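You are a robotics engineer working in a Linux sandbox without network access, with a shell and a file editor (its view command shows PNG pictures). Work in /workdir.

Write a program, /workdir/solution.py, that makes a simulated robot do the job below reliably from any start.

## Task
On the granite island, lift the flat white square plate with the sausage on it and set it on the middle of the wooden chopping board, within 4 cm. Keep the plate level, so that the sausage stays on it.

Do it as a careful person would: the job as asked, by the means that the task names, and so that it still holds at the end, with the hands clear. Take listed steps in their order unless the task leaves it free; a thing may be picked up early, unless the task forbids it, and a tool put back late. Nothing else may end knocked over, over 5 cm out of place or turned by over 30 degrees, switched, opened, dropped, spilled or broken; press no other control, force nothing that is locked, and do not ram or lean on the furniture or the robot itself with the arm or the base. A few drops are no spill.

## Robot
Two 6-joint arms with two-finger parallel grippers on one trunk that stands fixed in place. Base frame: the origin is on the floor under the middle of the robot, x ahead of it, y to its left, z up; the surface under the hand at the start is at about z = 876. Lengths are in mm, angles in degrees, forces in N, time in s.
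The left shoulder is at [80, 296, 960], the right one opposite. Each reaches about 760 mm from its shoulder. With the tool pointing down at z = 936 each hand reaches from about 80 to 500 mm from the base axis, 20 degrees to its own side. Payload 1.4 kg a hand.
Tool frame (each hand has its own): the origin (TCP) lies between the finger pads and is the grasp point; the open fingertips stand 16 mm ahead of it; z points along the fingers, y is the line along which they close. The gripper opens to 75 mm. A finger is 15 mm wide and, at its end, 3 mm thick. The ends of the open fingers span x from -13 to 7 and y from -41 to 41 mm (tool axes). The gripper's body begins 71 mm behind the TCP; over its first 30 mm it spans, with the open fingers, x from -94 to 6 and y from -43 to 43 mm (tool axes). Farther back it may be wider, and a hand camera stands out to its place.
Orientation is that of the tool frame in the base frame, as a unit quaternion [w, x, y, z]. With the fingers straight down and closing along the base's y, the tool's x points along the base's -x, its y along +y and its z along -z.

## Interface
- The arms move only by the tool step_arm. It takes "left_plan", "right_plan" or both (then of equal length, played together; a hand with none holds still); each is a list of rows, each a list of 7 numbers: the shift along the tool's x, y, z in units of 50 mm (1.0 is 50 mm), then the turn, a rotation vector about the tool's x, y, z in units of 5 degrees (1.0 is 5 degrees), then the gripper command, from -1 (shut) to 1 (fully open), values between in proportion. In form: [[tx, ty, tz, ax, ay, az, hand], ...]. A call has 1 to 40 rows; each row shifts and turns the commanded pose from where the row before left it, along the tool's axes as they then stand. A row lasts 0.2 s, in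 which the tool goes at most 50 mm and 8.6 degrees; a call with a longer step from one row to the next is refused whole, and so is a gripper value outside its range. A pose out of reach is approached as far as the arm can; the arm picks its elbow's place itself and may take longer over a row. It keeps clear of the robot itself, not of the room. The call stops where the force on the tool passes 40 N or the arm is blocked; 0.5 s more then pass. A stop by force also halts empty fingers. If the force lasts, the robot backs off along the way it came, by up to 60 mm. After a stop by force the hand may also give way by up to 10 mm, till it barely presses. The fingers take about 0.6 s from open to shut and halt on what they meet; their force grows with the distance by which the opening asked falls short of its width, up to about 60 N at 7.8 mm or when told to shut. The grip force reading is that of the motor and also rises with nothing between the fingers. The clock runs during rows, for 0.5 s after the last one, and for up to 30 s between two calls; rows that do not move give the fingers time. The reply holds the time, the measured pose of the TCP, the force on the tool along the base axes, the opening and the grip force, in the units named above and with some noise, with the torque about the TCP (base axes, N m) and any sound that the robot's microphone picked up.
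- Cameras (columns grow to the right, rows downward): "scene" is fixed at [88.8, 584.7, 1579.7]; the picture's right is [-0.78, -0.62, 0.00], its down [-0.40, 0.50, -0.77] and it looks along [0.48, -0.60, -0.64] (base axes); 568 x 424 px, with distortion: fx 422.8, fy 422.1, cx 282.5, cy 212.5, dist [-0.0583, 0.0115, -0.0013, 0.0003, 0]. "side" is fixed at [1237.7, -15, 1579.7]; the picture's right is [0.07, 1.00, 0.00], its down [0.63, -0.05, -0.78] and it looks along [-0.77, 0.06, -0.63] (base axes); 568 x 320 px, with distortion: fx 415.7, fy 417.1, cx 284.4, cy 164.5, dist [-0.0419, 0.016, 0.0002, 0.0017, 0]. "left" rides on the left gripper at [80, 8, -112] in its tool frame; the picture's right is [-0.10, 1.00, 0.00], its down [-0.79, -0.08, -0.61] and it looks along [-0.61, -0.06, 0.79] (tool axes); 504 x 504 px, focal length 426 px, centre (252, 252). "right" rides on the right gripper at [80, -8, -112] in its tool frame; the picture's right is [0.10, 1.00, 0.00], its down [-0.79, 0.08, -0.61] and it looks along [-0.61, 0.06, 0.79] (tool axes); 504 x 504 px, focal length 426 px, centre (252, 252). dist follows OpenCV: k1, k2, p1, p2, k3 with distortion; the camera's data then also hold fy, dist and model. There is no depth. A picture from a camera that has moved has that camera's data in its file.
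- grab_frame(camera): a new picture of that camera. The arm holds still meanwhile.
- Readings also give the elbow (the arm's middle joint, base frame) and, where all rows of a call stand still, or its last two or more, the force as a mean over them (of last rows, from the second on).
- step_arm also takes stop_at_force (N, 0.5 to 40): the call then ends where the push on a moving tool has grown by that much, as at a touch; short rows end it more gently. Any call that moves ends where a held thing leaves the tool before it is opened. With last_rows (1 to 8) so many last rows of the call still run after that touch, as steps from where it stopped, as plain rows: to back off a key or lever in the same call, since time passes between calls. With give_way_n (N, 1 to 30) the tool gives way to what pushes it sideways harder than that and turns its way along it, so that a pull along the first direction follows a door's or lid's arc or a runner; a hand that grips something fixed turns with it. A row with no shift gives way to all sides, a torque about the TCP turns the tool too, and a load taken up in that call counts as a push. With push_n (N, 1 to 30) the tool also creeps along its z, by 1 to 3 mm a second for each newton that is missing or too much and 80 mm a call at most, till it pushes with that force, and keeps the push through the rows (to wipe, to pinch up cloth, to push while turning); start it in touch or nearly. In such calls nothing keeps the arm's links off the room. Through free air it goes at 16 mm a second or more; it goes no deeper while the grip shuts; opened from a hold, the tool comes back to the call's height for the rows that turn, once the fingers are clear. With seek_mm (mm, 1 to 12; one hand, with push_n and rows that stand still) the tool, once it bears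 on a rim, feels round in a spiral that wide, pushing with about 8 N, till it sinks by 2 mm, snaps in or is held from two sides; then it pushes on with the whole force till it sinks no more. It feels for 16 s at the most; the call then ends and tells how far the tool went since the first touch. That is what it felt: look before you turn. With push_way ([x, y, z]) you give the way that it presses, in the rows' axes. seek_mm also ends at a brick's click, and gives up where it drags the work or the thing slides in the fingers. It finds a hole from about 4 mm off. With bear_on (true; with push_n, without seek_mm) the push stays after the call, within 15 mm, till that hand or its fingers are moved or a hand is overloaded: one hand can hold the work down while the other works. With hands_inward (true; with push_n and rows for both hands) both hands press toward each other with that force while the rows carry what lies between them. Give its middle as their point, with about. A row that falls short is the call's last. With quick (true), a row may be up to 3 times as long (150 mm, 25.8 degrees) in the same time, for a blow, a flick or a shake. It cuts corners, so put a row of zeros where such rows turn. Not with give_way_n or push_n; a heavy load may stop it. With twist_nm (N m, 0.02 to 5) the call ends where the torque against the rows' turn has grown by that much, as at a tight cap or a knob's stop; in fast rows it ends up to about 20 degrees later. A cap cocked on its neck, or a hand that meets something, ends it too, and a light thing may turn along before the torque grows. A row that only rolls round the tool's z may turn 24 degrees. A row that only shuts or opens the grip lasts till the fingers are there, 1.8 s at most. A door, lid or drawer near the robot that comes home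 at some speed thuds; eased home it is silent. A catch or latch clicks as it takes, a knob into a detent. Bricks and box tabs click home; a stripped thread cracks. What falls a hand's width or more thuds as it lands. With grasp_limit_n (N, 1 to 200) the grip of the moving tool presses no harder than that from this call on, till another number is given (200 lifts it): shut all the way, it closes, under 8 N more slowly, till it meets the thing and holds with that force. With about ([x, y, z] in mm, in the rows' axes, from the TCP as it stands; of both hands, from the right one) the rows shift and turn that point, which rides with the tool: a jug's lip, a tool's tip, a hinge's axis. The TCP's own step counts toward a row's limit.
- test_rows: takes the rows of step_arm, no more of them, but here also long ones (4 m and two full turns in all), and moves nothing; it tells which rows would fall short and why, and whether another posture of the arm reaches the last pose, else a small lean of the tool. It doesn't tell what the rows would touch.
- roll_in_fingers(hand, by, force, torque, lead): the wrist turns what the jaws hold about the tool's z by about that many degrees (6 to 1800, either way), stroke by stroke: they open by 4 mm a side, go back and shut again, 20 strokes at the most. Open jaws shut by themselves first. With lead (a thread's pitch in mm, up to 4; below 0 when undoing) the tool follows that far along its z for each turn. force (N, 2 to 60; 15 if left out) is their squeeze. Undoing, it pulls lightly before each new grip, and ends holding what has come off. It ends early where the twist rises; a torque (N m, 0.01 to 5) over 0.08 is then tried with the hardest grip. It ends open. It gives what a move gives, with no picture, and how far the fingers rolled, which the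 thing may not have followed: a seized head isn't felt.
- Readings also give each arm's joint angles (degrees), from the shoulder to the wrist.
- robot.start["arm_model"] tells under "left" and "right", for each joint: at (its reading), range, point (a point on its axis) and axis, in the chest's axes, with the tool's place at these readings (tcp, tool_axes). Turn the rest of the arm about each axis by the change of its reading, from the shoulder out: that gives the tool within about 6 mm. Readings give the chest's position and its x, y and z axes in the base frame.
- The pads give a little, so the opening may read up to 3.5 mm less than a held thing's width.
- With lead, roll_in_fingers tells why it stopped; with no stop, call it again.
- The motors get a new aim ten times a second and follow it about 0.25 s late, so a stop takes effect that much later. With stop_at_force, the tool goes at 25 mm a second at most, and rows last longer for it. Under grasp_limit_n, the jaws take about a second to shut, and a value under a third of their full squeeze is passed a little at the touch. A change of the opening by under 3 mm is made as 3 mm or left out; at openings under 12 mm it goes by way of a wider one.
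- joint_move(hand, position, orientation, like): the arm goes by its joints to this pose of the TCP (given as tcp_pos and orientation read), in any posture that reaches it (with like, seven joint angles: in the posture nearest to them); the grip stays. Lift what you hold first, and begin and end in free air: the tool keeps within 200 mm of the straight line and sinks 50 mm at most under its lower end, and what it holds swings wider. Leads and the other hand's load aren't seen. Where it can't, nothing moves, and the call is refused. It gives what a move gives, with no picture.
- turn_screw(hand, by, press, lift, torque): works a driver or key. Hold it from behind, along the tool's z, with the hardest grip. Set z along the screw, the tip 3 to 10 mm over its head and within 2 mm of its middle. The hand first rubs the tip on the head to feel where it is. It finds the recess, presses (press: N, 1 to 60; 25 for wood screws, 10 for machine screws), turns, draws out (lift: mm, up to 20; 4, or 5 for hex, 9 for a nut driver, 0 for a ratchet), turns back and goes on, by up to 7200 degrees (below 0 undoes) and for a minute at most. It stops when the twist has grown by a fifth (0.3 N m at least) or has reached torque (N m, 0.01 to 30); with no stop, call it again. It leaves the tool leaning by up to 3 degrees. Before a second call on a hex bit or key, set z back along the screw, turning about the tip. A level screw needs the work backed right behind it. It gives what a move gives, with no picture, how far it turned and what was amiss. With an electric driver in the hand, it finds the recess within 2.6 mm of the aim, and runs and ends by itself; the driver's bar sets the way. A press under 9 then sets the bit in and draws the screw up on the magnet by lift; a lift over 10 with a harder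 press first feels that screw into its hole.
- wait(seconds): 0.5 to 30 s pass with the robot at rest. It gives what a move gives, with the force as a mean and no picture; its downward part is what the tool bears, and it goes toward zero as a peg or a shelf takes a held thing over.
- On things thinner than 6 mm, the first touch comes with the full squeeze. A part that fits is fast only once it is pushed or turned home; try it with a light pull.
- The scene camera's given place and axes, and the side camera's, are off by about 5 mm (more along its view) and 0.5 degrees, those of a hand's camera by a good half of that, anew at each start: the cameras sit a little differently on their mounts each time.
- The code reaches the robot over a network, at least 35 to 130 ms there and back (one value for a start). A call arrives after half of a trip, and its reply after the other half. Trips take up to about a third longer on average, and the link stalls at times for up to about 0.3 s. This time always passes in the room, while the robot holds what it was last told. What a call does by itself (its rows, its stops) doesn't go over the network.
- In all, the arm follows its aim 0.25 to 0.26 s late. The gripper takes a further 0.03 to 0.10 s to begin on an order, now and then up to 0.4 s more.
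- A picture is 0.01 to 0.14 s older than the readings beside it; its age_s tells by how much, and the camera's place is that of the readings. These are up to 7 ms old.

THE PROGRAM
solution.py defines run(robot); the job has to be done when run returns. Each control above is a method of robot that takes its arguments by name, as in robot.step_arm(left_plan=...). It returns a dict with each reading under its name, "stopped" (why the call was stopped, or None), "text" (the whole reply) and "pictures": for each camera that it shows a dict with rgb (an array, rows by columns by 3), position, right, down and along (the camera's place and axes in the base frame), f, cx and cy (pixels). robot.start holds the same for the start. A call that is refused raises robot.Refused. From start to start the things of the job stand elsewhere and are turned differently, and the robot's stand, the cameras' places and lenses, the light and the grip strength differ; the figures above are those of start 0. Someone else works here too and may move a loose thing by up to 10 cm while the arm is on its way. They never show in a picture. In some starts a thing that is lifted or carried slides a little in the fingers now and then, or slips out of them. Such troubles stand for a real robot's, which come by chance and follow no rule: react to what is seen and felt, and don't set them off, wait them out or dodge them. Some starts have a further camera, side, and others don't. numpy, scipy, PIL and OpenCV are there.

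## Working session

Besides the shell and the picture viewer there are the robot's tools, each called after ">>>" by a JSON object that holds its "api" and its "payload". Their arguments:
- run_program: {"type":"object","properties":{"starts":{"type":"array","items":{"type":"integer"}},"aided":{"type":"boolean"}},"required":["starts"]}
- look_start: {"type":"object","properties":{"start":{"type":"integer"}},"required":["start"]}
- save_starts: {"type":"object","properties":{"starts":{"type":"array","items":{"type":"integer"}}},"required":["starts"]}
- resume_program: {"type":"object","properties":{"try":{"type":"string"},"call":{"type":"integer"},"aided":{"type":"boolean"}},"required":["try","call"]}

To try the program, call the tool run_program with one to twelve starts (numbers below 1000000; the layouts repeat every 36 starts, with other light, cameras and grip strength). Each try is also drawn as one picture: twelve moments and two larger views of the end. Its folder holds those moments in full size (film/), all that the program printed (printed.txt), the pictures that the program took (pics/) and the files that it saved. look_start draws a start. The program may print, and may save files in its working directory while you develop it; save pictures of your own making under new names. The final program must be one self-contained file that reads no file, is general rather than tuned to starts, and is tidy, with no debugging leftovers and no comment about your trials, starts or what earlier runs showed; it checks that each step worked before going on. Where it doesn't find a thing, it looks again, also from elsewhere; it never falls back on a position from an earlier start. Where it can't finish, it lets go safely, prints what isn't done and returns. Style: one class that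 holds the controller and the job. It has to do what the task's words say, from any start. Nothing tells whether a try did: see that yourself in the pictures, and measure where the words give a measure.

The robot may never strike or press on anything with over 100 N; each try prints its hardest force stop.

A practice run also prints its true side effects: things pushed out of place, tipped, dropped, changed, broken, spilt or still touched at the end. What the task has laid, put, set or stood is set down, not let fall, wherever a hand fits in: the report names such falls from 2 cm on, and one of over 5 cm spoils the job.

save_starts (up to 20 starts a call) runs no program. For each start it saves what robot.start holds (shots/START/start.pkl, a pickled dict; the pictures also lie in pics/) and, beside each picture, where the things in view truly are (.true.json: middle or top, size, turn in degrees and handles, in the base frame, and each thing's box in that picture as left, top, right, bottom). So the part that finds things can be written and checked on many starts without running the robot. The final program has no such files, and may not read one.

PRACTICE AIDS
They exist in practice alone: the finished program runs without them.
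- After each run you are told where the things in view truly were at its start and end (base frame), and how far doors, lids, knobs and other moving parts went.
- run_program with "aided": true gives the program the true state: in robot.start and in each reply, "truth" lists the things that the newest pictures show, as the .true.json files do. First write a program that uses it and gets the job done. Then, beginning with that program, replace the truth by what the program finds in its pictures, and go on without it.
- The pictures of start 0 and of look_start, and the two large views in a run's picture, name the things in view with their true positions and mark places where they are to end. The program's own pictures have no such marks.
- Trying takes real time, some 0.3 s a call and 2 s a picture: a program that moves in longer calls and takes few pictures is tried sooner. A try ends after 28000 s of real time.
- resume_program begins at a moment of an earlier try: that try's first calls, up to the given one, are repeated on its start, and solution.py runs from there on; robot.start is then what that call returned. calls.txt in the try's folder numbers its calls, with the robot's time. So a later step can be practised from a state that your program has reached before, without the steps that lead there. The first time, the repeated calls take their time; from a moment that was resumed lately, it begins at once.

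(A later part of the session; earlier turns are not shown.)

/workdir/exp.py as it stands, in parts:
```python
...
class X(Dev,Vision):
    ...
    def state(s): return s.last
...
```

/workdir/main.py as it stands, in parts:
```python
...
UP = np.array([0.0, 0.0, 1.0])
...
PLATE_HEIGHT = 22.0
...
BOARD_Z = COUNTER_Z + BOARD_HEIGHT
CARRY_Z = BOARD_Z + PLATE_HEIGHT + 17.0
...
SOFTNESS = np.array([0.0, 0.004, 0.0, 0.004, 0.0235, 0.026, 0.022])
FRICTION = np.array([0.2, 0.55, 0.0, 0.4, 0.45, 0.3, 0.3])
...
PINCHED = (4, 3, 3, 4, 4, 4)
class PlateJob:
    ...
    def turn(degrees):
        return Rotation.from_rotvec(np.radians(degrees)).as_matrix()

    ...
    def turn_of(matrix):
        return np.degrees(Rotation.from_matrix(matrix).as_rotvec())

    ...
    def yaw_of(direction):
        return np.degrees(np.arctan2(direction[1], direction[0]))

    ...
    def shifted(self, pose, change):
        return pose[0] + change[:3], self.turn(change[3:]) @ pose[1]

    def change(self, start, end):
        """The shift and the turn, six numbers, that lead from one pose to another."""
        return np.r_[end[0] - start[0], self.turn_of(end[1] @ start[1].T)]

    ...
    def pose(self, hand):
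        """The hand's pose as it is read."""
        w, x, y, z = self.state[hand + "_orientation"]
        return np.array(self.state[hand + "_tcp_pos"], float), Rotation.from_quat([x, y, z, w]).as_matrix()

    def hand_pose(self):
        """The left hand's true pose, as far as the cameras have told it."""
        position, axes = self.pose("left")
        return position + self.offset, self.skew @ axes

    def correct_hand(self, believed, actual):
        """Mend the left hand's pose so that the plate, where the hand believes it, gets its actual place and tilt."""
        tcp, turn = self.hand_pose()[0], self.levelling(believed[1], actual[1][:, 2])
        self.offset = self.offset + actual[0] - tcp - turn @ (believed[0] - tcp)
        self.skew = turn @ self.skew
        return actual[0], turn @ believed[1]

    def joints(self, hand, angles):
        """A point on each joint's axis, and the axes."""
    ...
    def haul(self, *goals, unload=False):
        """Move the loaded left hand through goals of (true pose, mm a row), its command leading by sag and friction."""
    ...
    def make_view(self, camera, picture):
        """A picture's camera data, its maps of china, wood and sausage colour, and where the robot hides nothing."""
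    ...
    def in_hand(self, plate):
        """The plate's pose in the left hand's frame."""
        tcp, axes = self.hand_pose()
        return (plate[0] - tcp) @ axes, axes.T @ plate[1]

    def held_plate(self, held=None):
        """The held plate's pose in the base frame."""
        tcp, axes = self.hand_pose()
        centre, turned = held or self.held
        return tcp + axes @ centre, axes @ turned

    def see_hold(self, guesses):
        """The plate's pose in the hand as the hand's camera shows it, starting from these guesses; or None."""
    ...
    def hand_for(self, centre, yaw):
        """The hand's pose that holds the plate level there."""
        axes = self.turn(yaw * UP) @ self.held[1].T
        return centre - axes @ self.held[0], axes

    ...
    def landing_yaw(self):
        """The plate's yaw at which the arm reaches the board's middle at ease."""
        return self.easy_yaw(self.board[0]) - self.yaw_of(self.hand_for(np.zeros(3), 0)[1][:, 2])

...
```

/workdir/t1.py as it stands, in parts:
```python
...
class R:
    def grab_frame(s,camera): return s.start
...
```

```bash
cd /workdir && cut -c1-200 runs/050_start79212/dev.txt | sed -n '18,80p'; cat runs/049_start79212/pics/050_left.json; cat runs/049_start79212/pics/044_left.json; ls runs/050_start79212/pics | grep left
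```

```text
enter l t14.9 [403.  15. 936.] lag [-1. -4.  5.] trim0 oz7 [-0. -1.  0.] Fz 3.1 elb 115.3 gap 32.2 0.0  
enter l t15.7 [403.  15. 936.] lag [-0. -6.  4.] trim0 oz7 [-0. -1. -0.] Fz 2.1 elb 115.6 gap 32.2 0.0  
   #4 left plate [540.  20. 935.] [-0.  -0.  -0.6] s0.46 a1.00  tool [  5.  53. 122.] TRUE [528.0, 13.0, 925.0] 90.0 0
   #4 left plate [540.  20. 935.] [-0.  -0.1 -0.6] s0.46 a1.00  tool [  5.  53. 122.] TRUE [528.0, 13.0, 925.0] 90.0 0
enter l t17.5 [439.  21. 935.] lag [-4. -3.  8.] trim0 oz8 [-1. -1. -0.] Fz 1.1 elb 112.1 gap 32.3 0.1  
enter l t18.3 [443.  20. 935.] lag [-3. -2. 11.] trim0 oz8 [-1. -1. -0.] Fz 3.5 elb 111.4 gap 32.2 0.1  
   #5 left plate [538.  17. 935.] [ 0.1  0.2 -0.7] s0.29 a1.00  tool [-2. 34. 86.] TRUE [528.0, 13.0, 925.0] 90.0 0
   #5 left plate [537.  18. 936.] [ 0.2  0.2 -0.7] s0.29 a1.00  tool [-2. 34. 85.] TRUE [528.0, 13.0, 925.0] 90.0 0
pick l t20.8 [444.  19. 924.] lag [-1. -3.  9.] trim0 oz8 [-1. -1.  0.] Fz 2.0 elb 111.5 gap 2.9 52.0  
   #6 left plate [540.  17. 937.] [ 0.3  0.3 -0.9] s0.30 a0.91  tool [-2. 46. 80.] TRUE [532.0, 12.0, 926.0] 91.0 0
carry l t23.2 [445.  17. 952.] lag [ -9.   2. -46.] trim0 oz8 [ 5.  7. -2.] Fz -5.9 elb 108.1 gap 2.9 51.8  
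   #7 scene plate [545.  15. 961.] [0.4 2.  0.3] s0.88 a1.00   TRUE [534.0, 10.0, 949.0] 91.0 2
   #7 scene board [624. 336. 936.] [ -0.    0.1 -85.5] s0.94 a1.00   TRUE [610.0, 332.0, 936.0] 96.0 None
   #8 side plate [544.  15. 960.] [0.6 1.5 1.3] s0.85 a1.00   TRUE [534.0, 10.0, 949.0] 91.0 2
   #8 side board [619. 342. 936.] [  0.    0.  -83.9] s0.87 a1.00   TRUE [610.0, 332.0, 936.0] 96.0 None
   #9 left plate [542.  17. 964.] [ 0.9  1.2 -0.2] s0.30 a0.92  tool [-1. 45. 81.] d[0.2 0.9 0.4] TRUE [534.0, 10.0, 949.0] 91.0 2
carry l t25.1 [448.  16. 965.] lag [ -6.  -2. -42.] trim-0 oz5 [ 4.  7. -3.] Fz -5.2 elb 109.2 gap 2.9 51.8  
   #10 scene plate [547.  12. 978.] [-0.5 -0.1 -1. ] s0.86 a1.00   TRUE [536.0, 7.0, 966.0] 90.0 1
   #10 scene board [624. 336. 936.] [ -0.    0.1 -85.5] s0.95 a1.00   TRUE [610.0, 332.0, 936.0] 96.0 None
   #11 side plate [545.  13. 977.] [-0.2 -0.7  0.1] s0.84 a1.00   TRUE [536.0, 7.0, 967.0] 90.0 1
   #11 side board [619. 342. 936.] [ -0.    0.  -83.9] s0.85 a1.00   TRUE [610.0, 332.0, 936.0] 96.0 None
   #12 left plate [546.  11. 977.] [-0.6 -0.6 -1.8] s0.29 a0.88  tool [-2. 45. 81.] d[ 0.2  0.9 -0.3] TRUE [536.0, 7.0, 967.0] 90.0 1
carry l t27.4 [459.  62. 963.] lag [ -9.  -0. -41.] trim-1 oz6 [ 4.  7. -2.] Fz -5.9 elb 116.2 gap 2.9 51.5  
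   #13 scene plate [558.  61. 976.] [-0.5  0.5  0.6] s0.88 a1.00   TRUE [547.0, 56.0, 964.0] 92.0 0
   #13 scene board [624. 336. 936.] [  0.    0.1 -85.5] s0.85 a1.00   TRUE [610.0, 332.0, 936.0] 96.0 None
   #14 side plate [556.  62. 975.] [-0.2  0.1  1.8] s0.83 a1.00   TRUE [547.0, 56.0, 964.0] 92.0 0
   #14 side board [620. 342. 936.] [ -0.    0.  -83.7] s0.79 a1.00   TRUE [610.0, 332.0, 936.0] 96.0 None
   #15 left plate [557.  63. 974.] [-0.4  0.4  0.8] s0.31 a0.94  tool [-1. 45. 81.] d[0.2 1.  0.5] TRUE [547.0, 56.0, 964.0] 92.0 0
carry l t29.7 [471. 112. 962.] lag [-10.   1. -42.] trim-1 oz6 [ 4.  8. -2.] Fz -5.0 elb 123.1 gap 2.9 52.1  
   #16 scene plate [571. 113. 975.] [-0.4  0.5  2.2] s0.88 a1.00   TRUE [559.0, 109.0, 964.0] 93.0 0
   #16 scene board [623. 336. 936.] [ -0.    0.  -85.7] s0.79 a1.00   TRUE [610.0, 332.0, 936.0] 96.0 None
   #17 side plate [568. 114. 975.] [0.1 0.  3.5] s0.82 a1.00   TRUE [559.0, 109.0, 964.0] 93.0 0
   #17 side board [620. 342. 936.] [ -0.    0.1 -83.5] s0.72 a1.00   TRUE [610.0, 332.0, 936.0] 96.0 None
   #18 left plate [569. 113. 974.] [-0.2  0.3  1.8] s0.30 a0.92  tool [-2. 45. 81.] d[0.2 0.9 0.1] TRUE [559.0, 109.0, 964.0] 93.0 0
carry l t32.0 [484. 157. 960.] lag [-10.  -1. -46.] trim-1 oz7 [ 4.  9. -2.] Fz -4.3 elb 127.7 gap 2.9 52.4  
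   #19 scene plate [584. 162. 974.] [-0.4  0.1  4.1] s0.88 a1.00   TRUE [572.0, 157.0, 964.0] 95.0 0
   #19 scene board [623. 336. 936.] [ -0.    0.  -85.7] s0.73 a1.00   TRUE [610.0, 332.0, 936.0] 96.0 None
   #20 side plate [581. 164. 974.] [ 0.  -0.5  5.3] s0.81 a1.00   TRUE [572.0, 157.0, 964.0] 95.0 0
   #20 side board [619. 343. 936.] [  0.    0.  -83.8] s0.68 a1.00   TRUE [610.0, 332.0, 936.0] 96.0 None
   #21 left plate [583. 162. 974.] [-0.3 -0.2  3.7] s0.28 a0.88  tool [-2. 45. 81.] d[0.2 0.9 0.1] TRUE [572.0, 157.0, 964.0] 95.0 0
set_down l t39.1 [524. 327. 942.] lag [ 1.  2. -3.] trim-0 oz6 [-0.  0.  0.] Fz -1.3 elb 134.0 gap 2.9 51.2  
set_down l t40.3 [524. 326. 941.] lag [1. 1. 6.] trim2 oz6 [-0. -0.  0.] Fz 5.1 elb 134.4 gap 2.9 52.2  
   #22 scene plate [626. 344. 956.] [-0.  -0.4  9.9] s0.86 a1.00   TRUE [612.0, 339.0, 948.0] 101.0 1
   #22 scene board [625. 336. 936.] [  0.    0.  -85.6] s0.83 a1.00   TRUE [610.0, 332.0, 936.0] 96.0 None
   #23 side plate [621. 347. 957.] [ 0.6 -1.2 11.5] s0.79 a1.00   TRUE [612.0, 339.0, 948.0] 101.0 1
   #23 side board [618. 344. 936.] [  0.   -0.  -83.4] s0.56 a1.00   TRUE [610.0, 332.0, 936.0] 96.0 None
   #24 left plate [622. 341. 954.] [ 0.2 -0.3  9.1] s0.27 a0.83  tool [-2. 46. 81.] d[0.3 0.6 0.1] TRUE [612.0, 339.0, 948.0] 101.0 1
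let_go l t43.1 [531. 326. 954.] lag [ 4. -0.  7.] trim2 oz7 [ 0. -2.  0.] Fz -0.9 elb 133.1 gap 32.4 0.0  
withdraw l t45.0 [483. 318. 953.] lag [ 5. -1.  2.] trim2 oz7 [-0. -1. -0.] Fz -1.6 elb 142.9 gap 32.5 0.0  
withdraw l t46.4 [ 460.  313. 1033.] lag [ 2. -2. -5.] trim2 oz7 [ 0.  0. -0.] Fz -2.7 elb 134.4 gap 32.5 0.0  
go_to l t48.1 [ 330.  200. 1028.] lag [ 0. -0. -2.] trim2 oz7 [ 1.  0. -0.] Fz -4.6 elb 132.8 gap 32.5 0.0  
   #25 scene plate [626. 345. 954.] [-0.1  0.7  9.7] s1.00 a1.00   TRUE [613.0, 339.0, 947.0] 101.0 0
   #25 scene board [624. 336. 936.] [ -0.    0.  -85.6] s0.83 a1.00   TRUE [610.0, 332.0, 936.0] 96.0 None
   #26 side plate [621. 350. 954.] [ 0.4 -0.  11.1] s1.00 a1.00   TRUE [613.0, 339.0, 947.0] 101.0 0
   #26 side board [618. 343. 936.] [  0.   -0.  -83.5] s0.57 a0.98   TRUE [610.0, 332.0, 936.0] 96.0 None
{"position": [409.9, 385.5, 1008.0], "right": [0.4433, -0.0693, 0.8937], "down": [-0.4566, -0.8754, 0.1585], "along": [0.7713, -0.4784, -0.4197], "f": 426.4, "cx": 252.0, "cy": 252.0, "age_s": 0.042}{"position": [380.1, 230.9, 1020.9], "right": [0.4429, -0.0807, 0.893], "down": [-0.5401, -0.819, 0.1939], "along": [0.7157, -0.5681, -0.4062], "f": 426.4, "cx": 252.0, "cy": 252.0, "age_s": 0.047}000_left.json
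000_left.png
011_left.json
011_left.png
014_left.json
014_left.png
019_left.json
019_left.png
022_left.json
022_left.png
025_left.json
025_left.png
029_left.json
029_left.png
033_left.json
033_left.png
037_left.json
037_left.png
041_left.json
041_left.png
045_left.json
045_left.png
051_left.json
051_left.png
```

```bash
cd /workdir && cp main.py solution.py && cat > holdfit.py <<'E'
import sys, glob, json, pickle, numpy as np
from PIL import Image
from main import *
np.set_printoptions(precision=1, suppress=True, linewidth=200)
L = pickle.load(open('runs/050_start79212/log.pkl','rb'))
e = L['log'][9]
class R: pass
def job():
    r = R(); r.start = dict(e['state'], arm_model=L['arm_model'], pictures={})
    j = PlateJob(r); return j
def series(d, show=True):
    j = job()
    ref = e['pics']['left']
    guess = L['log'][9]['held']
    out=[]
    calls=[l.split() for l in open(d+'/calls.txt')]
    for f in sorted(glob.glob(d+'/pics/*_left.png'))[1:]:
        meta = json.load(open(f[:-4]+'.json'))
        pic = dict(ref, rgb=np.array(Image.open(f).convert('RGB')), f=meta['f'])
        # shut fingers only
        if pic['rgb'][300:330,225:300].mean()>110: continue
        view = j.make_view('left', pic)
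        best=None
        for g in ([guess]+[o[1] for o in out[-1:]]):
            for reach in (8,40):
                fit = j.fit(view,'plate',j.held_plate(g),PINCHED,reach,j.hand_pose()[0])
                if best is None or fit['support']>best['support']+0.005: best=fit
        if best['agree']<0.6: continue
        h=j.in_hand(best['pose']); out.append((f[-12:-9],h,best))
    for n,h,b in out:
        h0=out[0][1]
        if show: print(' ',n,'tool',h[0],'slide in plate axes',(h[0]-h0[0])@h0[1],'turn',j.turn_of(h0[1].T@h[1]),f"s{b['support']:.2f} a{b['agree']:.2f}")
    return out
if __name__=='__main__':
    for d in sys.argv[1:]:
        print(d); series(d)
E
python holdfit.py runs/049_start79212 runs/050_start79212 runs/049_start86414 runs/049_start100818 $(ls -d runs/*start10056)
```

```text
runs/049_start79212
  024 tool [-0.6 46.7 80.6] slide in plate axes [0. 0. 0.] turn [0. 0. 0.] s0.31 a0.94
  028 tool [-0.3 45.7 81.2] slide in plate axes [ 0.1  0.3 -1.2] turn [0.  0.8 0.2] s0.31 a0.94
  032 tool [-1.  45.4 81.4] slide in plate axes [ 0.1 -0.4 -1.6] turn [-0.1  0.9 -0.2] s0.29 a0.88
  036 tool [-0.  45.3 81.8] slide in plate axes [ 0.5  0.6 -1.8] turn [0.  1.2 0.3] s0.31 a0.94
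  040 tool [ 1.3 45.1 82.8] slide in plate axes [ 1.3  1.9 -2.5] turn [0.1 1.6 1. ] s0.30 a0.92
  044 tool [ 1.  45.  82.7] slide in plate axes [ 1.2  1.6 -2.5] turn [0.2 1.6 0.8] s0.29 a0.90
  050 tool [-9.5 44.3 82.4] slide in plate axes [ 0.5 -8.9 -2.9] turn [-2.8  2.6 -5.2] s0.21 a0.62
runs/050_start79212
  025 tool [-1.4 46.4 80.2] slide in plate axes [0. 0. 0.] turn [0. 0. 0.] s0.31 a0.94
  029 tool [-1.2 45.4 80.9] slide in plate axes [ 0.2  0.2 -1.2] turn [0.3 0.8 0.2] s0.31 a0.94
  033 tool [-1.5 45.2 80.6] slide in plate axes [-0.2 -0.1 -1.3] turn [0.2 1.  0. ] s0.30 a0.94
  037 tool [-1.  45.4 81. ] slide in plate axes [ 0.2  0.4 -1.3] turn [0.2 0.9 0.3] s0.31 a0.94
  041 tool [-1.8 45.2 81. ] slide in plate axes [ 0.1 -0.4 -1.4] turn [ 0.2  0.9 -0.2] s0.30 a0.92
  045 tool [-1.7 45.3 81. ] slide in plate axes [ 0.1 -0.3 -1.4] turn [ 0.3  0.9 -0.1] s0.29 a0.90
  051 tool [-1.3 45.5 81. ] slide in plate axes [ 0.3  0.1 -1.2] turn [0.4 0.7 0. ] s0.28 a0.85
runs/049_start86414
  026 tool [-0.3 49.2 81.8] slide in plate axes [0. 0. 0.] turn [0. 0. 0.] s0.28 a0.85
  031 tool [ 0.2 48.4 82.4] slide in plate axes [ 0.1  0.5 -1. ] turn [0.2 0.7 0.3] s0.28 a0.83
  035 tool [ 0.4 48.2 82.1] slide in plate axes [-0.2  0.6 -1. ] turn [0.1 0.9 0.3] s0.28 a0.85
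  039 tool [-2.3 47.7 82.1] slide in plate axes [-0.5 -2.  -1.4] turn [ 0.5  0.6 -1.1] s0.27 a0.83
  043 tool [-0.2 48.1 82.3] slide in plate axes [-0.1  0.  -1.2] turn [ 0.2  0.8 -0.1] s0.26 a0.79
  049 tool [ 0.4 46.9 83.5] slide in plate axes [ 0.5  0.6 -2.7] turn [0.4 1.6 0.3] s0.24 a0.74
runs/049_start100818
  026 tool [ 0.4 47.9 81.4] slide in plate axes [0. 0. 0.] turn [0. 0. 0.] s0.31 a0.92
  030 tool [ 1.1 47.  82.1] slide in plate axes [ 0.2  0.7 -1.1] turn [0.2 0.8 0.4] s0.30 a0.92
  034 tool [ 0.9 46.7 82.2] slide in plate axes [ 0.1  0.5 -1.4] turn [0.1 1.  0.3] s0.29 a0.90
  038 tool [ 1.5 47.  81.9] slide in plate axes [ 0.   1.1 -1.1] turn [0.1 1.  0.6] s0.29 a0.89
  042 tool [ 1.6 46.9 81.8] slide in plate axes [-0.2  1.2 -1.1] turn [0.1 1.  0.6] s0.30 a0.91
  048 tool [ 0.9 46.4 83. ] slide in plate axes [ 0.8  0.5 -2. ] turn [0.1 1.3 0.2] s0.29 a0.88
runs/039_start10056
  016 tool [-1.5 48.9 83.8] slide in plate axes [0. 0. 0.] turn [0. 0. 0.] s0.21 a0.62
  019 tool [ 1.9 42.2 82.7] slide in plate axes [-3.8  3.3 -5.8] turn [-0.2  0.6  1.9] s0.24 a0.76
  021 tool [-0.2 49.2 80.9] slide in plate axes [-2.5  1.3  1.4] turn [-0.8 -1.9  0.7] s0.29 a0.87
  026 tool [-0.  48.3 81.7] slide in plate axes [-2.1  1.5  0.2] turn [-0.8 -1.2  0.8] s0.29 a0.87
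  030 tool [ 0.3 48.2 81.4] slide in plate axes [-2.5  1.8  0.3] turn [-0.9 -1.   0.9] s0.29 a0.87
  034 tool [ 0.8 48.3 80.9] slide in plate axes [-2.9  2.3  0.5] turn [-0.8 -1.   1.2] s0.29 a0.88
  038 tool [-0.1 46.9 82.8] slide in plate axes [-1.7  1.4 -1.5] turn [-1.4  0.5  0.6] s0.24 a0.72
runs/040_start10056
  017 tool [ 5.8 46.2 80.8] slide in plate axes [0. 0. 0.] turn [0. 0. 0.] s0.21 a0.65
  023 tool [ 2.1 49.  81.7] slide in plate axes [ 1.8 -3.8  2.2] turn [-0.2  0.2 -2.3] s0.29 a0.89
  027 tool [ 3.3 48.3 82.5] slide in plate axes [ 2.2 -2.6  1.1] turn [-0.3  1.1 -1.6] s0.29 a0.87
  031 tool [-0.2 47.5 82.5] slide in plate axes [ 1.7 -6.1  0.5] turn [-0.7  1.4 -3.6] s0.28 a0.83
  035 tool [-1.5 47.2 82.1] slide in plate axes [ 1.2 -7.3  0.4] turn [-0.4  1.2 -4.3] s0.26 a0.81
  041 tool [-1.4 47.4 82.2] slide in plate axes [ 1.3 -7.2  0.6] turn [-0.4  1.1 -4.2] s0.26 a0.81
```

```bash
cd /workdir && cat > probe.py <<'E'
def run(robot):
    s = robot.start
    print({k: v for k, v in s.items() if k.startswith('left') or k in ('time','stopped')})
    print(s.get('text','')[:1500])
    for cam in ('scene',):
        r = robot.grab_frame(camera=cam)
        for t in r['truth']:
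            if t['name'] in ('square plate','smoked sausage','board'): print(t)
    r = robot.wait(seconds=0.5)
    print({k: v for k, v in r.items() if k.startswith('left') or k in ('time','stopped')})
E
cp probe.py solution.py
```

```text
(no output)
```

>>> {"api": "resume_program", "payload": {"try": "049_start79212", "call": 38, "aided": true}}

```text
start 79212: the program ran to its end; ended at 33 s after 2 calls; force stops 0; side effects: plate is still touched; picture: runs/051_start79212/film.png
truly, at the start (base frame, mm): square plate middle [528.0, 13.0, 925.0], turned 90.0 degrees; board top [610.0, 332.0, 936.0], turned 96.0 degrees; onion middle [453.0, -174.0, 947.0], turned 109.0 degrees; onion middle [517.0, -230.0, 952.0], turned 89.0 degrees; square bowl middle [525.0, -381.0, 945.0], turned 84.0 degrees; spice dish middle [217.0, 560.0, 930.0], turned 90.0 degrees; bay leaf middle [242.0, 587.0, 935.0], turned 48.0 degrees; wooden board middle [610.0, 332.0, 925.0], turned 96.0 degrees; bay leaf middle [206.0, 595.0, 936.0], turned 108.0 degrees; tomato middle [607.0, -148.0, 948.0]; smoked sausage middle [526.0, 12.0, 934.0]; tomato middle [675.0, -260.0, 947.0]; utensil crock middle [340.0, 670.0, 994.0], turned 90.0 degrees; vegetable cupboard drawer middle [595.0, 33.0, 758.0], slid to 0.0 (shut 0.0, open 370.0)
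truly, at the end (base frame, mm): square plate middle [576.0, 158.0, 964.0], turned 93.0 degrees; board top [610.0, 332.0, 936.0], turned 96.0 degrees; smoked sausage middle [573.0, 156.0, 973.0]; wooden board middle [610.0, 332.0, 925.0], turned 96.0 degrees; vegetable cupboard drawer middle [595.0, 33.0, 758.0], slid to 0.0 (shut 0.0, open 370.0); square bowl middle [525.0, -381.0, 945.0], turned 84.0 degrees; onion middle [453.0, -174.0, 947.0], turned 109.0 degrees; onion middle [517.0, -230.0, 952.0], turned 89.0 degrees; tomato middle [607.0, -148.0, 948.0]; tomato middle [675.0, -260.0, 947.0]
truly, parts that move: vegetable cupboard drawer slides from 0 (shut) to 370 (open) mm: 0 at the start, 0 to 0 on the way, 0 at the end
{'stopped': None, 'time': 31.3, 'left_tcp_pos': [481.5, 156.4, 964.6], 'left_orientation': [0.362, 0.585, 0.615, 0.386], 'left_ft_force': [3.4, -4.0, -4.5], 'left_moment': [0.05, 0.47, 0.07], 'left_finger_gap': 2.8, 'left_grasp_force': 51.7, 'left_joint angles': [35.5, 10.2, 0.0, 128.1, -16.1, 124.3, -70.9], 'left_elbow': [114.0, 261.1, 1220.0], "left joints allow a turn about the tool's z of": [40.0, -190.0]}
time: 31.3
left_tcp_pos: [481.5, 156.4, 964.6]
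left_orientation: [0.362, 0.585, 0.615, 0.386]
left_ft_force: [3.4, -4.0, -4.5]
left_moment: [0.05, 0.47, 0.07]
left_finger_gap: 2.8
left_grasp_force: 51.7
left_joint angles: [35.5, 10.2, 0.0, 128.1, -16.1, 124.3, -70.9]
left_elbow: [114.0, 261.1, 1220.0]
right_tcp_pos: [253.2, -399.4, 992.1]
right_orientation: [0.002, 0.001, 1.0, 0.001]
right_ft_force: [0.8, 0.4, 0.4]
right_moment: [-0.04, 0.01, -0.03]
right_finger_gap: 75.0
right_grasp_force: 0.1
right_joint angles: [-22.8, -3.4, 0.0, 105.1, 78.1, 89.9, -22.7]
right_elbow: [64.0, -302.1, 1224.1]
left joints allow a turn about the tool's z of: [40.0, -190.0]
chest position: [0.2, 0.0, 960.1]
chest axes: [[1.0, 0.0, -0.0001], [0.0, 1.0, 0.0], [0.0001, 0.0, 1.0]]
{'name': 'square plate', 'centre': [576.0, 157.0, 964.0], 'size': [227.0, 227.0, 22.0], 'yaw': 93.0, 'tilt': 0, 'foot_top_z': [953.0, 976.0]}
{'name': 'board', 'top': [610.0, 332.0, 936.0], 'size': [331.0, 225.0], 'yaw': 96.0}
{'name': 'smoked sausage', 'centre': [573.0, 156.0, 973.0], 'corners': [[527.0, 76.0, 972.0], [549.0, 62.0, 977.0], [643.0, 224.0, 968.0], [628.0, 242.0, 969.0]], 'top_z': 989.0}
{'stopped': None, 'time': 32.5, 'left_tcp_pos': [481.4, 156.4, 964.5], 'left_orientation': [0.362, 0.585, 0.615, 0.386], 'left_ft_force': [3.3, -3.7, -5.2], 'left_mean force': [3.06, -3.01, -5.2], 'left_moment': [0.04, 0.53, 0.07], 'left_finger_gap': 2.8, 'left_grasp_force': 51.8, 'left_joint angles': [35.5, 10.2, 0.0, 128.1, -16.1, 124.3, -70.9], 'left_elbow': [114.0, 261.1, 1220.0]}
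```

>>> {"api": "resume_program", "payload": {"try": "049_start79212", "call": 42, "aided": true}}

```text
start 79212: the program ran to its end; ended at 39 s after 2 calls; force stops 0; side effects: plate is still touched; picture: runs/052_start79212/film.png
truly, at the start (base frame, mm): square plate middle [528.0, 13.0, 925.0], turned 90.0 degrees; board top [610.0, 332.0, 936.0], turned 96.0 degrees; onion middle [453.0, -174.0, 947.0], turned 109.0 degrees; onion middle [517.0, -230.0, 952.0], turned 89.0 degrees; square bowl middle [525.0, -381.0, 945.0], turned 84.0 degrees; spice dish middle [217.0, 560.0, 930.0], turned 90.0 degrees; bay leaf middle [242.0, 587.0, 935.0], turned 48.0 degrees; wooden board middle [610.0, 332.0, 925.0], turned 96.0 degrees; bay leaf middle [206.0, 595.0, 936.0], turned 108.0 degrees; tomato middle [607.0, -148.0, 948.0]; smoked sausage middle [526.0, 12.0, 934.0]; tomato middle [675.0, -260.0, 947.0]; utensil crock middle [340.0, 670.0, 994.0], turned 90.0 degrees; vegetable cupboard drawer middle [595.0, 33.0, 758.0], slid to 0.0 (shut 0.0, open 370.0)
truly, at the end (base frame, mm): square plate middle [620.0, 330.0, 949.0], turned 94.0 degrees; board top [610.0, 332.0, 936.0], turned 96.0 degrees; wooden board middle [610.0, 332.0, 925.0], turned 96.0 degrees; smoked sausage middle [630.0, 336.0, 957.0]; square bowl middle [525.0, -381.0, 945.0], turned 84.0 degrees; onion middle [453.0, -174.0, 947.0], turned 109.0 degrees; onion middle [517.0, -230.0, 952.0], turned 89.0 degrees; vegetable cupboard drawer middle [595.0, 33.0, 758.0], slid to 0.0 (shut 0.0, open 370.0); bay leaf middle [242.0, 587.0, 935.0], turned 48.0 degrees; spice dish middle [217.0, 560.0, 930.0], turned 90.0 degrees; utensil crock middle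 [340.0, 670.0, 994.0], turned 90.0 degrees; bay leaf middle [206.0, 595.0, 936.0], turned 108.0 degrees; tomato middle [607.0, -148.0, 948.0]; tomato middle [675.0, -260.0, 947.0]
truly, parts that move: vegetable cupboard drawer slides from 0 (shut) to 370 (open) mm: 0 at the start, 0 to 0 on the way, 0 at the end
{'stopped': None, 'time': 38.2, 'left_tcp_pos': [518.0, 323.1, 948.2], 'left_orientation': [0.333, 0.557, 0.638, 0.414], 'left_ft_force': [3.6, 0.1, -0.3], 'left_moment': [0.21, 0.16, -0.04], 'left_finger_gap': 2.8, 'left_grasp_force': 51.7, 'left_joint angles': [8.3, 10.0, 0.0, 135.3, -28.4, 106.4, -84.1], 'left_elbow': [125.0, 290.1, 1220.0], "left joints allow a turn about the tool's z of": [30.0, -200.0]}
time: 38.2
left_tcp_pos: [518.0, 323.1, 948.2]
left_orientation: [0.333, 0.557, 0.638, 0.414]
left_ft_force: [3.6, 0.1, -0.3]
left_moment: [0.21, 0.16, -0.04]
left_finger_gap: 2.8
left_grasp_force: 51.7
left_joint angles: [8.3, 10.0, 0.0, 135.3, -28.4, 106.4, -84.1]
left_elbow: [125.0, 290.1, 1220.0]
right_tcp_pos: [253.0, -399.3, 992.1]
right_orientation: [0.001, 0.001, 1.0, 0.001]
right_ft_force: [0.8, 0.4, 0.4]
right_moment: [-0.04, 0.01, -0.03]
right_finger_gap: 75.0
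right_grasp_force: 0.1
right_joint angles: [-22.8, -3.4, 0.0, 105.1, 78.2, 89.9, -22.7]
right_elbow: [64.0, -302.1, 1224.1]
left joints allow a turn about the tool's z of: [30.0, -200.0]
chest position: [0.1, 0.0, 960.1]
chest axes: [[1.0, 0.0, 0.0], [0.0, 1.0, 0.0], [0.0, 0.0, 1.0]]
{'name': 'square plate', 'centre': [620.0, 330.0, 949.0], 'size': [227.0, 227.0, 22.0], 'yaw': 94.0, 'tilt': 1, 'foot_top_z': [934.0, 963.0]}
{'name': 'board', 'top': [610.0, 332.0, 936.0], 'size': [331.0, 225.0], 'yaw': 96.0}
{'name': 'smoked sausage', 'centre': [630.0, 336.0, 957.0], 'corners': [[579.0, 255.0, 960.0], [601.0, 242.0, 964.0], [696.0, 412.0, 962.0], [676.0, 425.0, 963.0]], 'top_z': 978.0}
{'stopped': None, 'time': 39.4, 'left_tcp_pos': [518.0, 323.2, 948.1], 'left_orientation': [0.334, 0.557, 0.638, 0.414], 'left_ft_force': [1.8, -0.1, -0.4], 'left_mean force': [1.62, 0.67, -0.36], 'left_moment': [0.19, 0.19, -0.07], 'left_finger_gap': 2.8, 'left_grasp_force': 51.8, 'left_joint angles': [8.3, 10.0, 0.0, 135.3, -28.4, 106.4, -84.1], 'left_elbow': [125.0, 290.1, 1220.0]}
```

```bash
cd /workdir && cat > probe2.py <<'E'

np.set_printoptions(precision=1, suppress=True, linewidth=220)
CUT = None
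WAIT = 0
class P(PlateJob):
    def truth(s):
        r = s.robot.grab_frame(camera='scene')
        return {t['name']: t for t in r['truth']}
    def rep(s, tag):
        T = s.truth(); p = T['square plate']; q = T.get('smoked sausage', {}).get('centre')
        h = s.see_hold([s.first_hold, s.held]); st = s.state
        print(tag, 't', st['time'], 'plate', p['centre'], p['yaw'], p['tilt'], p['foot_top_z'], 'saus', None if q is None else np.subtract(q, p['centre']),
              'slide', (h[0]-s.first_hold[0])@s.first_hold[1], s.turn_of(s.first_hold[1].T@h[1]), 'lag', s.change(s.command['left'], s.pose('left')), 'q', st['left_joint angles'], st['stopped'])
    def follow(s, hand, legs, gap=None):
        if s.cut:
            for i, l in enumerate(legs): print('  leg', i, l[0][0], s.turn_of(l[0][1] @ s.command['left'][1].T)) if s.verbose else None
            legs = legs[:s.cut]
        return super().follow(hand, legs, gap)
def run(robot):
    robot.start.setdefault('pictures', {})
    if 'arm_model' not in robot.start: print(robot.start.keys())
    j = P(robot); j.cut = None; j.verbose = True
    j.opening['left'] = 0.0; j.touched = True
    T = j.truth(); p = T['square plate']
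    plate = np.array(p['centre']) + 11*UP, j.turn((p['yaw']-90)*UP)
    j.board = np.array(T['board']['top']), j.turn(T['board']['yaw']*UP)
    j.held = j.in_hand(plate)
    g = np.array([1, 45, 82.7]), j.held[1]
    j.held = j.first_hold = j.see_hold([g, j.held])
    j.correct_hand(j.held_plate(), plate)
    here, angles = j.pose('left'), np.array(j.state['left_joint angles'])
    points, axes = j.joints('left', angles)
    J = np.c_[np.radians(np.cross(axes, here[0] - points)), axes].T
    travel = np.linalg.lstsq(J, [13, 48, 0, 0, 0, 1.7], rcond=None)[0]
    sag = SOFTNESS * np.cross(axes, here[0] + here[1] @ j.held[0] - points)[:, 2]
    lead = sag + (FRICTION + 0.15 * abs(sag)) * np.clip(travel / 0.3, -1, 1)
    j.command['left'] = j.shifted(here, J @ lead)
    print('travel', travel, 'sag', sag)
    j.rep('before')
    if WAIT: j.state = robot.wait(seconds=WAIT)
    j.cut = CUT or 99
    centre, axes = j.held_plate(); spot, yaw = j.board[0], j.landing_yaw()
    over = [(j.hand_for([*centre[:2], max(centre[2], CARRY_Z - 4)], j.yaw_of(axes[:, 0])), 6), (j.hand_for([*spot[:2], CARRY_Z + 12.5], yaw), 16)]
    down = j.hand_for([*spot[:2], BOARD_Z + PLATE_HEIGHT], yaw), 5
    j.haul(*over, down, unload=True)
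    j.rep('after')
E
head -n -3 main.py > /tmp/base.py; tail -3 /tmp/base.py; cat /tmp/base.py probe2.py > solution.py
```

```text
        else:
            print(f"Done: the plate stands {self.off_middle(plate):.0f} mm from the board's middle.")
```

>>> {"api": "resume_program", "payload": {"try": "049_start79212", "call": 38, "aided": true}}

```text
start 79212: the program ran to its end; ended at 39 s after 7 calls; force stops 0; side effects: plate is still touched; picture: runs/053_start79212/film.png
truly, at the start (base frame, mm): square plate middle [528.0, 13.0, 925.0], turned 90.0 degrees; board top [610.0, 332.0, 936.0], turned 96.0 degrees; onion middle [453.0, -174.0, 947.0], turned 109.0 degrees; onion middle [517.0, -230.0, 952.0], turned 89.0 degrees; square bowl middle [525.0, -381.0, 945.0], turned 84.0 degrees; spice dish middle [217.0, 560.0, 930.0], turned 90.0 degrees; bay leaf middle [242.0, 587.0, 935.0], turned 48.0 degrees; wooden board middle [610.0, 332.0, 925.0], turned 96.0 degrees; bay leaf middle [206.0, 595.0, 936.0], turned 108.0 degrees; tomato middle [607.0, -148.0, 948.0]; smoked sausage middle [526.0, 12.0, 934.0]; tomato middle [675.0, -260.0, 947.0]; utensil crock middle [340.0, 670.0, 994.0], turned 90.0 degrees; vegetable cupboard drawer middle [595.0, 33.0, 758.0], slid to 0.0 (shut 0.0, open 370.0)
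truly, at the end (base frame, mm): square plate middle [612.0, 331.0, 948.0], turned 95.0 degrees; board top [610.0, 332.0, 936.0], turned 96.0 degrees; smoked sausage middle [609.0, 335.0, 956.0]; wooden board middle [610.0, 332.0, 925.0], turned 96.0 degrees; square bowl middle [525.0, -381.0, 945.0], turned 84.0 degrees; onion middle [453.0, -174.0, 947.0], turned 109.0 degrees; onion middle [517.0, -230.0, 952.0], turned 89.0 degrees; vegetable cupboard drawer middle [595.0, 33.0, 758.0], slid to 0.0 (shut 0.0, open 370.0); bay leaf middle [242.0, 587.0, 935.0], turned 48.0 degrees; spice dish middle [217.0, 560.0, 930.0], turned 90.0 degrees; utensil crock middle [340.0, 670.0, 994.0], turned 90.0 degrees; bay leaf middle [206.0, 595.0, 936.0], turned 108.0 degrees; tomato middle [607.0, -148.0, 948.0]; tomato middle [675.0, -260.0, 947.0]
truly, parts that move: vegetable cupboard drawer slides from 0 (shut) to 370 (open) mm: 0 at the start, 0 to 0 on the way, 0 at the end
travel [-7.5 -2.6 -0.   3.8 -3.3 -4.9 -3.7] sag [-0.  -1.9 -0.  -1.7 -5.3  2.6 -0.9]
before t 31.3 plate [576.0, 157.0, 964.0] 93.0 0 [953.0, 976.0] saus [-3. -1.  9.] slide [0.1 0.5 0. ] [-0.1  0.   0.3] lag [-14.4   3.4 -46.8   4.    9.   -1.2] q [35.5, 10.2, 0.0, 128.1, -16.1, 124.3, -70.9] None
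  leg 0 [ 495.5  153.  1006.9] [0.7 1.  0.6]
  leg 1 [ 499.1  168.  1012.6] [-0.1  0.   0.5]
  leg 2 [ 502.8  183.3 1014.7] [ 0.1 -0.3  1. ]
  leg 3 [ 506.5  198.6 1016.9] [ 0.2 -0.6  1.5]
  leg 4 [ 510.2  213.9 1019.3] [ 0.4 -0.9  1.9]
  leg 5 [ 513.9  229.3 1021.7] [ 0.6 -1.2  2.4]
  leg 6 [ 517.6  244.7 1024.2] [ 0.9 -1.5  2.9]
  leg 7 [ 521.3  260.2 1026.7] [ 1.1 -1.8  3.3]
  leg 8 [ 524.9  275.7 1029.3] [ 1.4 -2.1  3.8]
  leg 9 [ 530.6  290.7 1035.3] [ 1.6 -2.8  4.3]
  leg 10 [ 538.   305.5 1044.3] [ 1.7 -4.   4.8]
  leg 11 [ 542.   321.3 1034.4] [ 2.5 -2.6  5.2]
  leg 12 [ 535.9  322.9 1021.1] [ 3.1 -1.5  5.6]
  leg 13 [ 536.1  322.9 1016. ] [ 3.1 -1.5  5.6]
  leg 14 [ 536.3  322.9 1011. ] [ 3.1 -1.5  5.6]
  leg 15 [ 536.4  322.8 1005.9] [ 3.1 -1.5  5.6]
  leg 16 [ 536.6  322.8 1000.8] [ 3.1 -1.5  5.6]
  leg 17 [536.7 322.8 995.8] [ 3.1 -1.5  5.6]
  leg 18 [516.6 322.  947.6] [3.7 9.1 4.4]
after t 38.2 plate [612.0, 331.0, 948.0] 95.0 0 [936.0, 960.0] saus [-3.  4.  8.] slide [ 1.  -3.  -0.2] [-1.2  0.3 -1.8] lag [-3.2  1.5 -1.   1.2  0.5 -0.3] q [8.1, 9.1, 0.0, 136.4, -28.2, 105.7, -84.0] None
```

```bash
cd /workdir && sed -i 's/j.verbose = True/j.verbose = False/' probe2.py && sed 's/^CUT = None/CUT = 9/' probe2.py | cat /tmp/base.py - > solution.py
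```

```text
(no output)
```

>>> {"api": "resume_program", "payload": {"try": "049_start79212", "call": 38, "aided": true}}

```text
start 79212: the program ran to its end; ended at 35 s after 7 calls; force stops 0; side effects: plate is still touched; picture: runs/054_start79212/film.png
truly, at the start (base frame, mm): square plate middle [528.0, 13.0, 925.0], turned 90.0 degrees; board top [610.0, 332.0, 936.0], turned 96.0 degrees; onion middle [453.0, -174.0, 947.0], turned 109.0 degrees; onion middle [517.0, -230.0, 952.0], turned 89.0 degrees; square bowl middle [525.0, -381.0, 945.0], turned 84.0 degrees; spice dish middle [217.0, 560.0, 930.0], turned 90.0 degrees; bay leaf middle [242.0, 587.0, 935.0], turned 48.0 degrees; wooden board middle [610.0, 332.0, 925.0], turned 96.0 degrees; bay leaf middle [206.0, 595.0, 936.0], turned 108.0 degrees; tomato middle [607.0, -148.0, 948.0]; smoked sausage middle [526.0, 12.0, 934.0]; tomato middle [675.0, -260.0, 947.0]; utensil crock middle [340.0, 670.0, 994.0], turned 90.0 degrees; vegetable cupboard drawer middle [595.0, 33.0, 758.0], slid to 0.0 (shut 0.0, open 370.0)
truly, at the end (base frame, mm): square plate middle [607.0, 282.0, 976.0], turned 94.0 degrees; board top [610.0, 332.0, 936.0], turned 96.0 degrees; smoked sausage middle [602.0, 286.0, 984.0]; wooden board middle [610.0, 332.0, 925.0], turned 96.0 degrees; square bowl middle [525.0, -381.0, 945.0], turned 84.0 degrees; onion middle [453.0, -174.0, 947.0], turned 109.0 degrees; onion middle [517.0, -230.0, 952.0], turned 89.0 degrees; vegetable cupboard drawer middle [595.0, 33.0, 758.0], slid to 0.0 (shut 0.0, open 370.0); spice dish middle [217.0, 560.0, 930.0], turned 90.0 degrees; bay leaf middle [242.0, 587.0, 935.0], turned 48.0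 degrees; utensil crock middle [340.0, 670.0, 994.0], turned 90.0 degrees; tomato middle [607.0, -148.0, 948.0]; bay leaf middle [206.0, 595.0, 936.0], turned 108.0 degrees; tomato middle [675.0, -260.0, 947.0]
truly, parts that move: vegetable cupboard drawer slides from 0 (shut) to 370 (open) mm: 0 at the start, 0 to 0 on the way, 0 at the end
travel [-7.5 -2.6 -0.   3.8 -3.3 -4.9 -3.7] sag [-0.  -1.9 -0.  -1.7 -5.3  2.6 -0.9]
before t 31.3 plate [576.0, 157.0, 964.0] 93.0 0 [953.0, 976.0] saus [-3. -1.  9.] slide [0.1 0.5 0. ] [-0.1  0.   0.3] lag [-14.4   3.4 -46.8   4.    9.   -1.2] q [35.5, 10.2, 0.0, 128.1, -16.1, 124.3, -70.9] None
after t 34.5 plate [607.0, 282.0, 976.0] 94.0 2 [959.0, 993.0] saus [-5.  4.  8.] slide [ 0.7 -3.7 -0.8] [-1.3  0.5 -2.2] lag [-16.6   1.4 -53.1   1.7  10.3  -0.4] q [15.9, 4.9, 0.0, 133.1, -20.9, 111.1, -79.5] None
```

```bash
cd /workdir && sed 's/^CUT = None/CUT = 13/' probe2.py | cat /tmp/base.py - > solution.py
```

```text
(no output)
```

>>> {"api": "resume_program", "payload": {"try": "049_start79212", "call": 38, "aided": true}}

```text
start 79212: the program ran to its end; ended at 36 s after 7 calls; force stops 0; side effects: plate is still touched; picture: runs/055_start79212/film.png
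truly, at the start (base frame, mm): square plate middle [528.0, 13.0, 925.0], turned 90.0 degrees; board top [610.0, 332.0, 936.0], turned 96.0 degrees; onion middle [453.0, -174.0, 947.0], turned 109.0 degrees; onion middle [517.0, -230.0, 952.0], turned 89.0 degrees; square bowl middle [525.0, -381.0, 945.0], turned 84.0 degrees; spice dish middle [217.0, 560.0, 930.0], turned 90.0 degrees; bay leaf middle [242.0, 587.0, 935.0], turned 48.0 degrees; wooden board middle [610.0, 332.0, 925.0], turned 96.0 degrees; bay leaf middle [206.0, 595.0, 936.0], turned 108.0 degrees; tomato middle [607.0, -148.0, 948.0]; smoked sausage middle [526.0, 12.0, 934.0]; tomato middle [675.0, -260.0, 947.0]; utensil crock middle [340.0, 670.0, 994.0], turned 90.0 degrees; vegetable cupboard drawer middle [595.0, 33.0, 758.0], slid to 0.0 (shut 0.0, open 370.0)
truly, at the end (base frame, mm): square plate middle [619.0, 332.0, 967.0], turned 96.0 degrees; board top [610.0, 332.0, 936.0], turned 96.0 degrees; smoked sausage middle [615.0, 335.0, 975.0]; wooden board middle [610.0, 332.0, 925.0], turned 96.0 degrees; square bowl middle [525.0, -381.0, 945.0], turned 84.0 degrees; onion middle [453.0, -174.0, 947.0], turned 109.0 degrees; onion middle [517.0, -230.0, 952.0], turned 89.0 degrees; vegetable cupboard drawer middle [595.0, 33.0, 758.0], slid to 0.0 (shut 0.0, open 370.0); bay leaf middle [242.0, 587.0, 935.0], turned 48.0 degrees; spice dish middle [217.0, 560.0, 930.0], turned 90.0 degrees; utensil crock middle [340.0, 670.0, 994.0], turned 90.0 degrees; bay leaf middle [206.0, 595.0, 936.0], turned 108.0 degrees; tomato middle [607.0, -148.0, 948.0]; tomato middle [675.0, -260.0, 947.0]
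truly, parts that move: vegetable cupboard drawer slides from 0 (shut) to 370 (open) mm: 0 at the start, 0 to 0 on the way, 0 at the end
travel [-7.5 -2.6 -0.   3.8 -3.3 -4.9 -3.7] sag [-0.  -1.9 -0.  -1.7 -5.3  2.6 -0.9]
before t 31.3 plate [576.0, 157.0, 964.0] 93.0 0 [953.0, 976.0] saus [-3. -1.  9.] slide [0.1 0.5 0. ] [-0.1  0.   0.3] lag [-14.4   3.4 -46.8   4.    9.   -1.2] q [35.5, 10.2, 0.0, 128.1, -16.1, 124.3, -70.9] None
after t 35.5 plate [619.0, 332.0, 967.0] 96.0 1 [953.0, 982.0] saus [-4.  3.  8.] slide [ 1.3 -2.3 -1.4] [-1.2  1.1 -1.4] lag [-20.4   0.9 -49.8   0.4  10.7  -0.3] q [8.1, 5.7, 0.0, 133.2, -21.8, 105.9, -82.8] None
```

```bash
cd /workdir && sed 's/^CUT = None/CUT = 18/' probe2.py | cat /tmp/base.py - > solution.py
```

```text
(no output)
```

>>> {"api": "resume_program", "payload": {"try": "049_start79212", "call": 38, "aided": true}}

```text
start 79212: the program ran to its end; ended at 37 s after 7 calls; force stops 0; side effects: plate is still touched; picture: runs/056_start79212/film.png
truly, at the start (base frame, mm): square plate middle [528.0, 13.0, 925.0], turned 90.0 degrees; board top [610.0, 332.0, 936.0], turned 96.0 degrees; onion middle [453.0, -174.0, 947.0], turned 109.0 degrees; onion middle [517.0, -230.0, 952.0], turned 89.0 degrees; square bowl middle [525.0, -381.0, 945.0], turned 84.0 degrees; spice dish middle [217.0, 560.0, 930.0], turned 90.0 degrees; bay leaf middle [242.0, 587.0, 935.0], turned 48.0 degrees; wooden board middle [610.0, 332.0, 925.0], turned 96.0 degrees; bay leaf middle [206.0, 595.0, 936.0], turned 108.0 degrees; tomato middle [607.0, -148.0, 948.0]; smoked sausage middle [526.0, 12.0, 934.0]; tomato middle [675.0, -260.0, 947.0]; utensil crock middle [340.0, 670.0, 994.0], turned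 90.0 degrees; vegetable cupboard drawer middle [595.0, 33.0, 758.0], slid to 0.0 (shut 0.0, open 370.0)
truly, at the end (base frame, mm): square plate middle [614.0, 332.0, 949.0], turned 96.0 degrees; board top [610.0, 332.0, 936.0], turned 96.0 degrees; smoked sausage middle [610.0, 336.0, 957.0]; wooden board middle [610.0, 332.0, 925.0], turned 96.0 degrees; square bowl middle [525.0, -381.0, 945.0], turned 84.0 degrees; onion middle [453.0, -174.0, 947.0], turned 109.0 degrees; onion middle [517.0, -230.0, 952.0], turned 89.0 degrees; vegetable cupboard drawer middle [595.0, 33.0, 758.0], slid to 0.0 (shut 0.0, open 370.0); bay leaf middle [242.0, 587.0, 935.0], turned 48.0 degrees; spice dish middle [217.0, 560.0, 930.0], turned 90.0 degrees; utensil crock middle [340.0, 670.0, 994.0], turned 90.0 degrees; bay leaf middle [206.0, 595.0, 936.0], turned 108.0 degrees; tomato middle [607.0, -148.0, 948.0]; tomato middle [675.0, -260.0, 947.0]
truly, parts that move: vegetable cupboard drawer slides from 0 (shut) to 370 (open) mm: 0 at the start, 0 to 0 on the way, 0 at the end
travel [-7.5 -2.6 -0.   3.8 -3.3 -4.9 -3.7] sag [-0.  -1.9 -0.  -1.7 -5.3  2.6 -0.9]
before t 31.3 plate [576.0, 157.0, 964.0] 93.0 0 [953.0, 976.0] saus [-3. -1.  9.] slide [0.  0.6 0. ] [-0.   0.   0.3] lag [-14.4   3.4 -46.8   4.    9.   -1.2] q [35.5, 10.2, 0.0, 128.1, -16.1, 124.3, -70.9] None
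after t 36.5 plate [613.0, 332.0, 949.0] 96.0 2 [934.0, 965.0] saus [-4.  4.  8.] slide [ 1.  -3.6 -0.4] [-1.3  0.4 -2.2] lag [-21.5   1.8 -46.4   0.2  10.3  -0.1] q [8.0, 9.2, 0.0, 136.0, -28.5, 105.9, -82.8] None
```

```bash
cd /workdir && sed 's/^CUT = None/CUT = 3/' probe2.py | cat /tmp/base.py - > solution.py
```

```text
(no output)
```

>>> {"api": "resume_program", "payload": {"try": "049_start79212", "call": 38, "aided": true}}

```text
start 79212: the program ran to its end; ended at 34 s after 7 calls; force stops 0; side effects: plate is still touched; picture: runs/057_start79212/film.png
truly, at the start (base frame, mm): square plate middle [528.0, 13.0, 925.0], turned 90.0 degrees; board top [610.0, 332.0, 936.0], turned 96.0 degrees; onion middle [453.0, -174.0, 947.0], turned 109.0 degrees; onion middle [517.0, -230.0, 952.0], turned 89.0 degrees; square bowl middle [525.0, -381.0, 945.0], turned 84.0 degrees; spice dish middle [217.0, 560.0, 930.0], turned 90.0 degrees; bay leaf middle [242.0, 587.0, 935.0], turned 48.0 degrees; wooden board middle [610.0, 332.0, 925.0], turned 96.0 degrees; bay leaf middle [206.0, 595.0, 936.0], turned 108.0 degrees; tomato middle [607.0, -148.0, 948.0]; smoked sausage middle [526.0, 12.0, 934.0]; tomato middle [675.0, -260.0, 947.0]; utensil crock middle [340.0, 670.0, 994.0], turned 90.0 degrees; vegetable cupboard drawer middle [595.0, 33.0, 758.0], slid to 0.0 (shut 0.0, open 370.0)
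truly, at the end (base frame, mm): square plate middle [582.0, 189.0, 967.0], turned 94.0 degrees; board top [610.0, 332.0, 936.0], turned 96.0 degrees; smoked sausage middle [579.0, 188.0, 975.0]; wooden board middle [610.0, 332.0, 925.0], turned 96.0 degrees; square bowl middle [525.0, -381.0, 945.0], turned 84.0 degrees; vegetable cupboard drawer middle [595.0, 33.0, 758.0], slid to 0.0 (shut 0.0, open 370.0); onion middle [453.0, -174.0, 947.0], turned 109.0 degrees; onion middle [517.0, -230.0, 952.0], turned 89.0 degrees; tomato middle [607.0, -148.0, 948.0]; tomato middle [675.0, -260.0, 947.0]
truly, parts that move: vegetable cupboard drawer slides from 0 (shut) to 370 (open) mm: 0 at the start, 0 to 0 on the way, 0 at the end
travel [-7.5 -2.6 -0.   3.8 -3.3 -4.9 -3.7] sag [-0.  -1.9 -0.  -1.7 -5.3  2.6 -0.9]
before t 31.3 plate [576.0, 157.0, 964.0] 93.0 0 [953.0, 976.0] saus [-3. -1.  9.] slide [0.1 0.5 0. ] [-0.1  0.   0.3] lag [-14.4   3.4 -46.8   4.    9.   -1.2] q [35.5, 10.2, 0.0, 128.1, -16.1, 124.3, -70.9] None
after t 33.3 plate [582.0, 189.0, 967.0] 94.0 0 [955.0, 979.0] saus [-3. -1.  8.] slide [-0.2  0.6 -0. ] [0.  0.1 0.4] lag [-15.5   3.  -47.8   3.7   9.3  -1.1] q [31.0, 8.1, 0.0, 130.2, -17.4, 121.3, -72.9] None
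```

```bash
cd /workdir && sed 's/^CUT = None/CUT = 6/' probe2.py | cat /tmp/base.py - > solution.py
```

```text
(no output)
```

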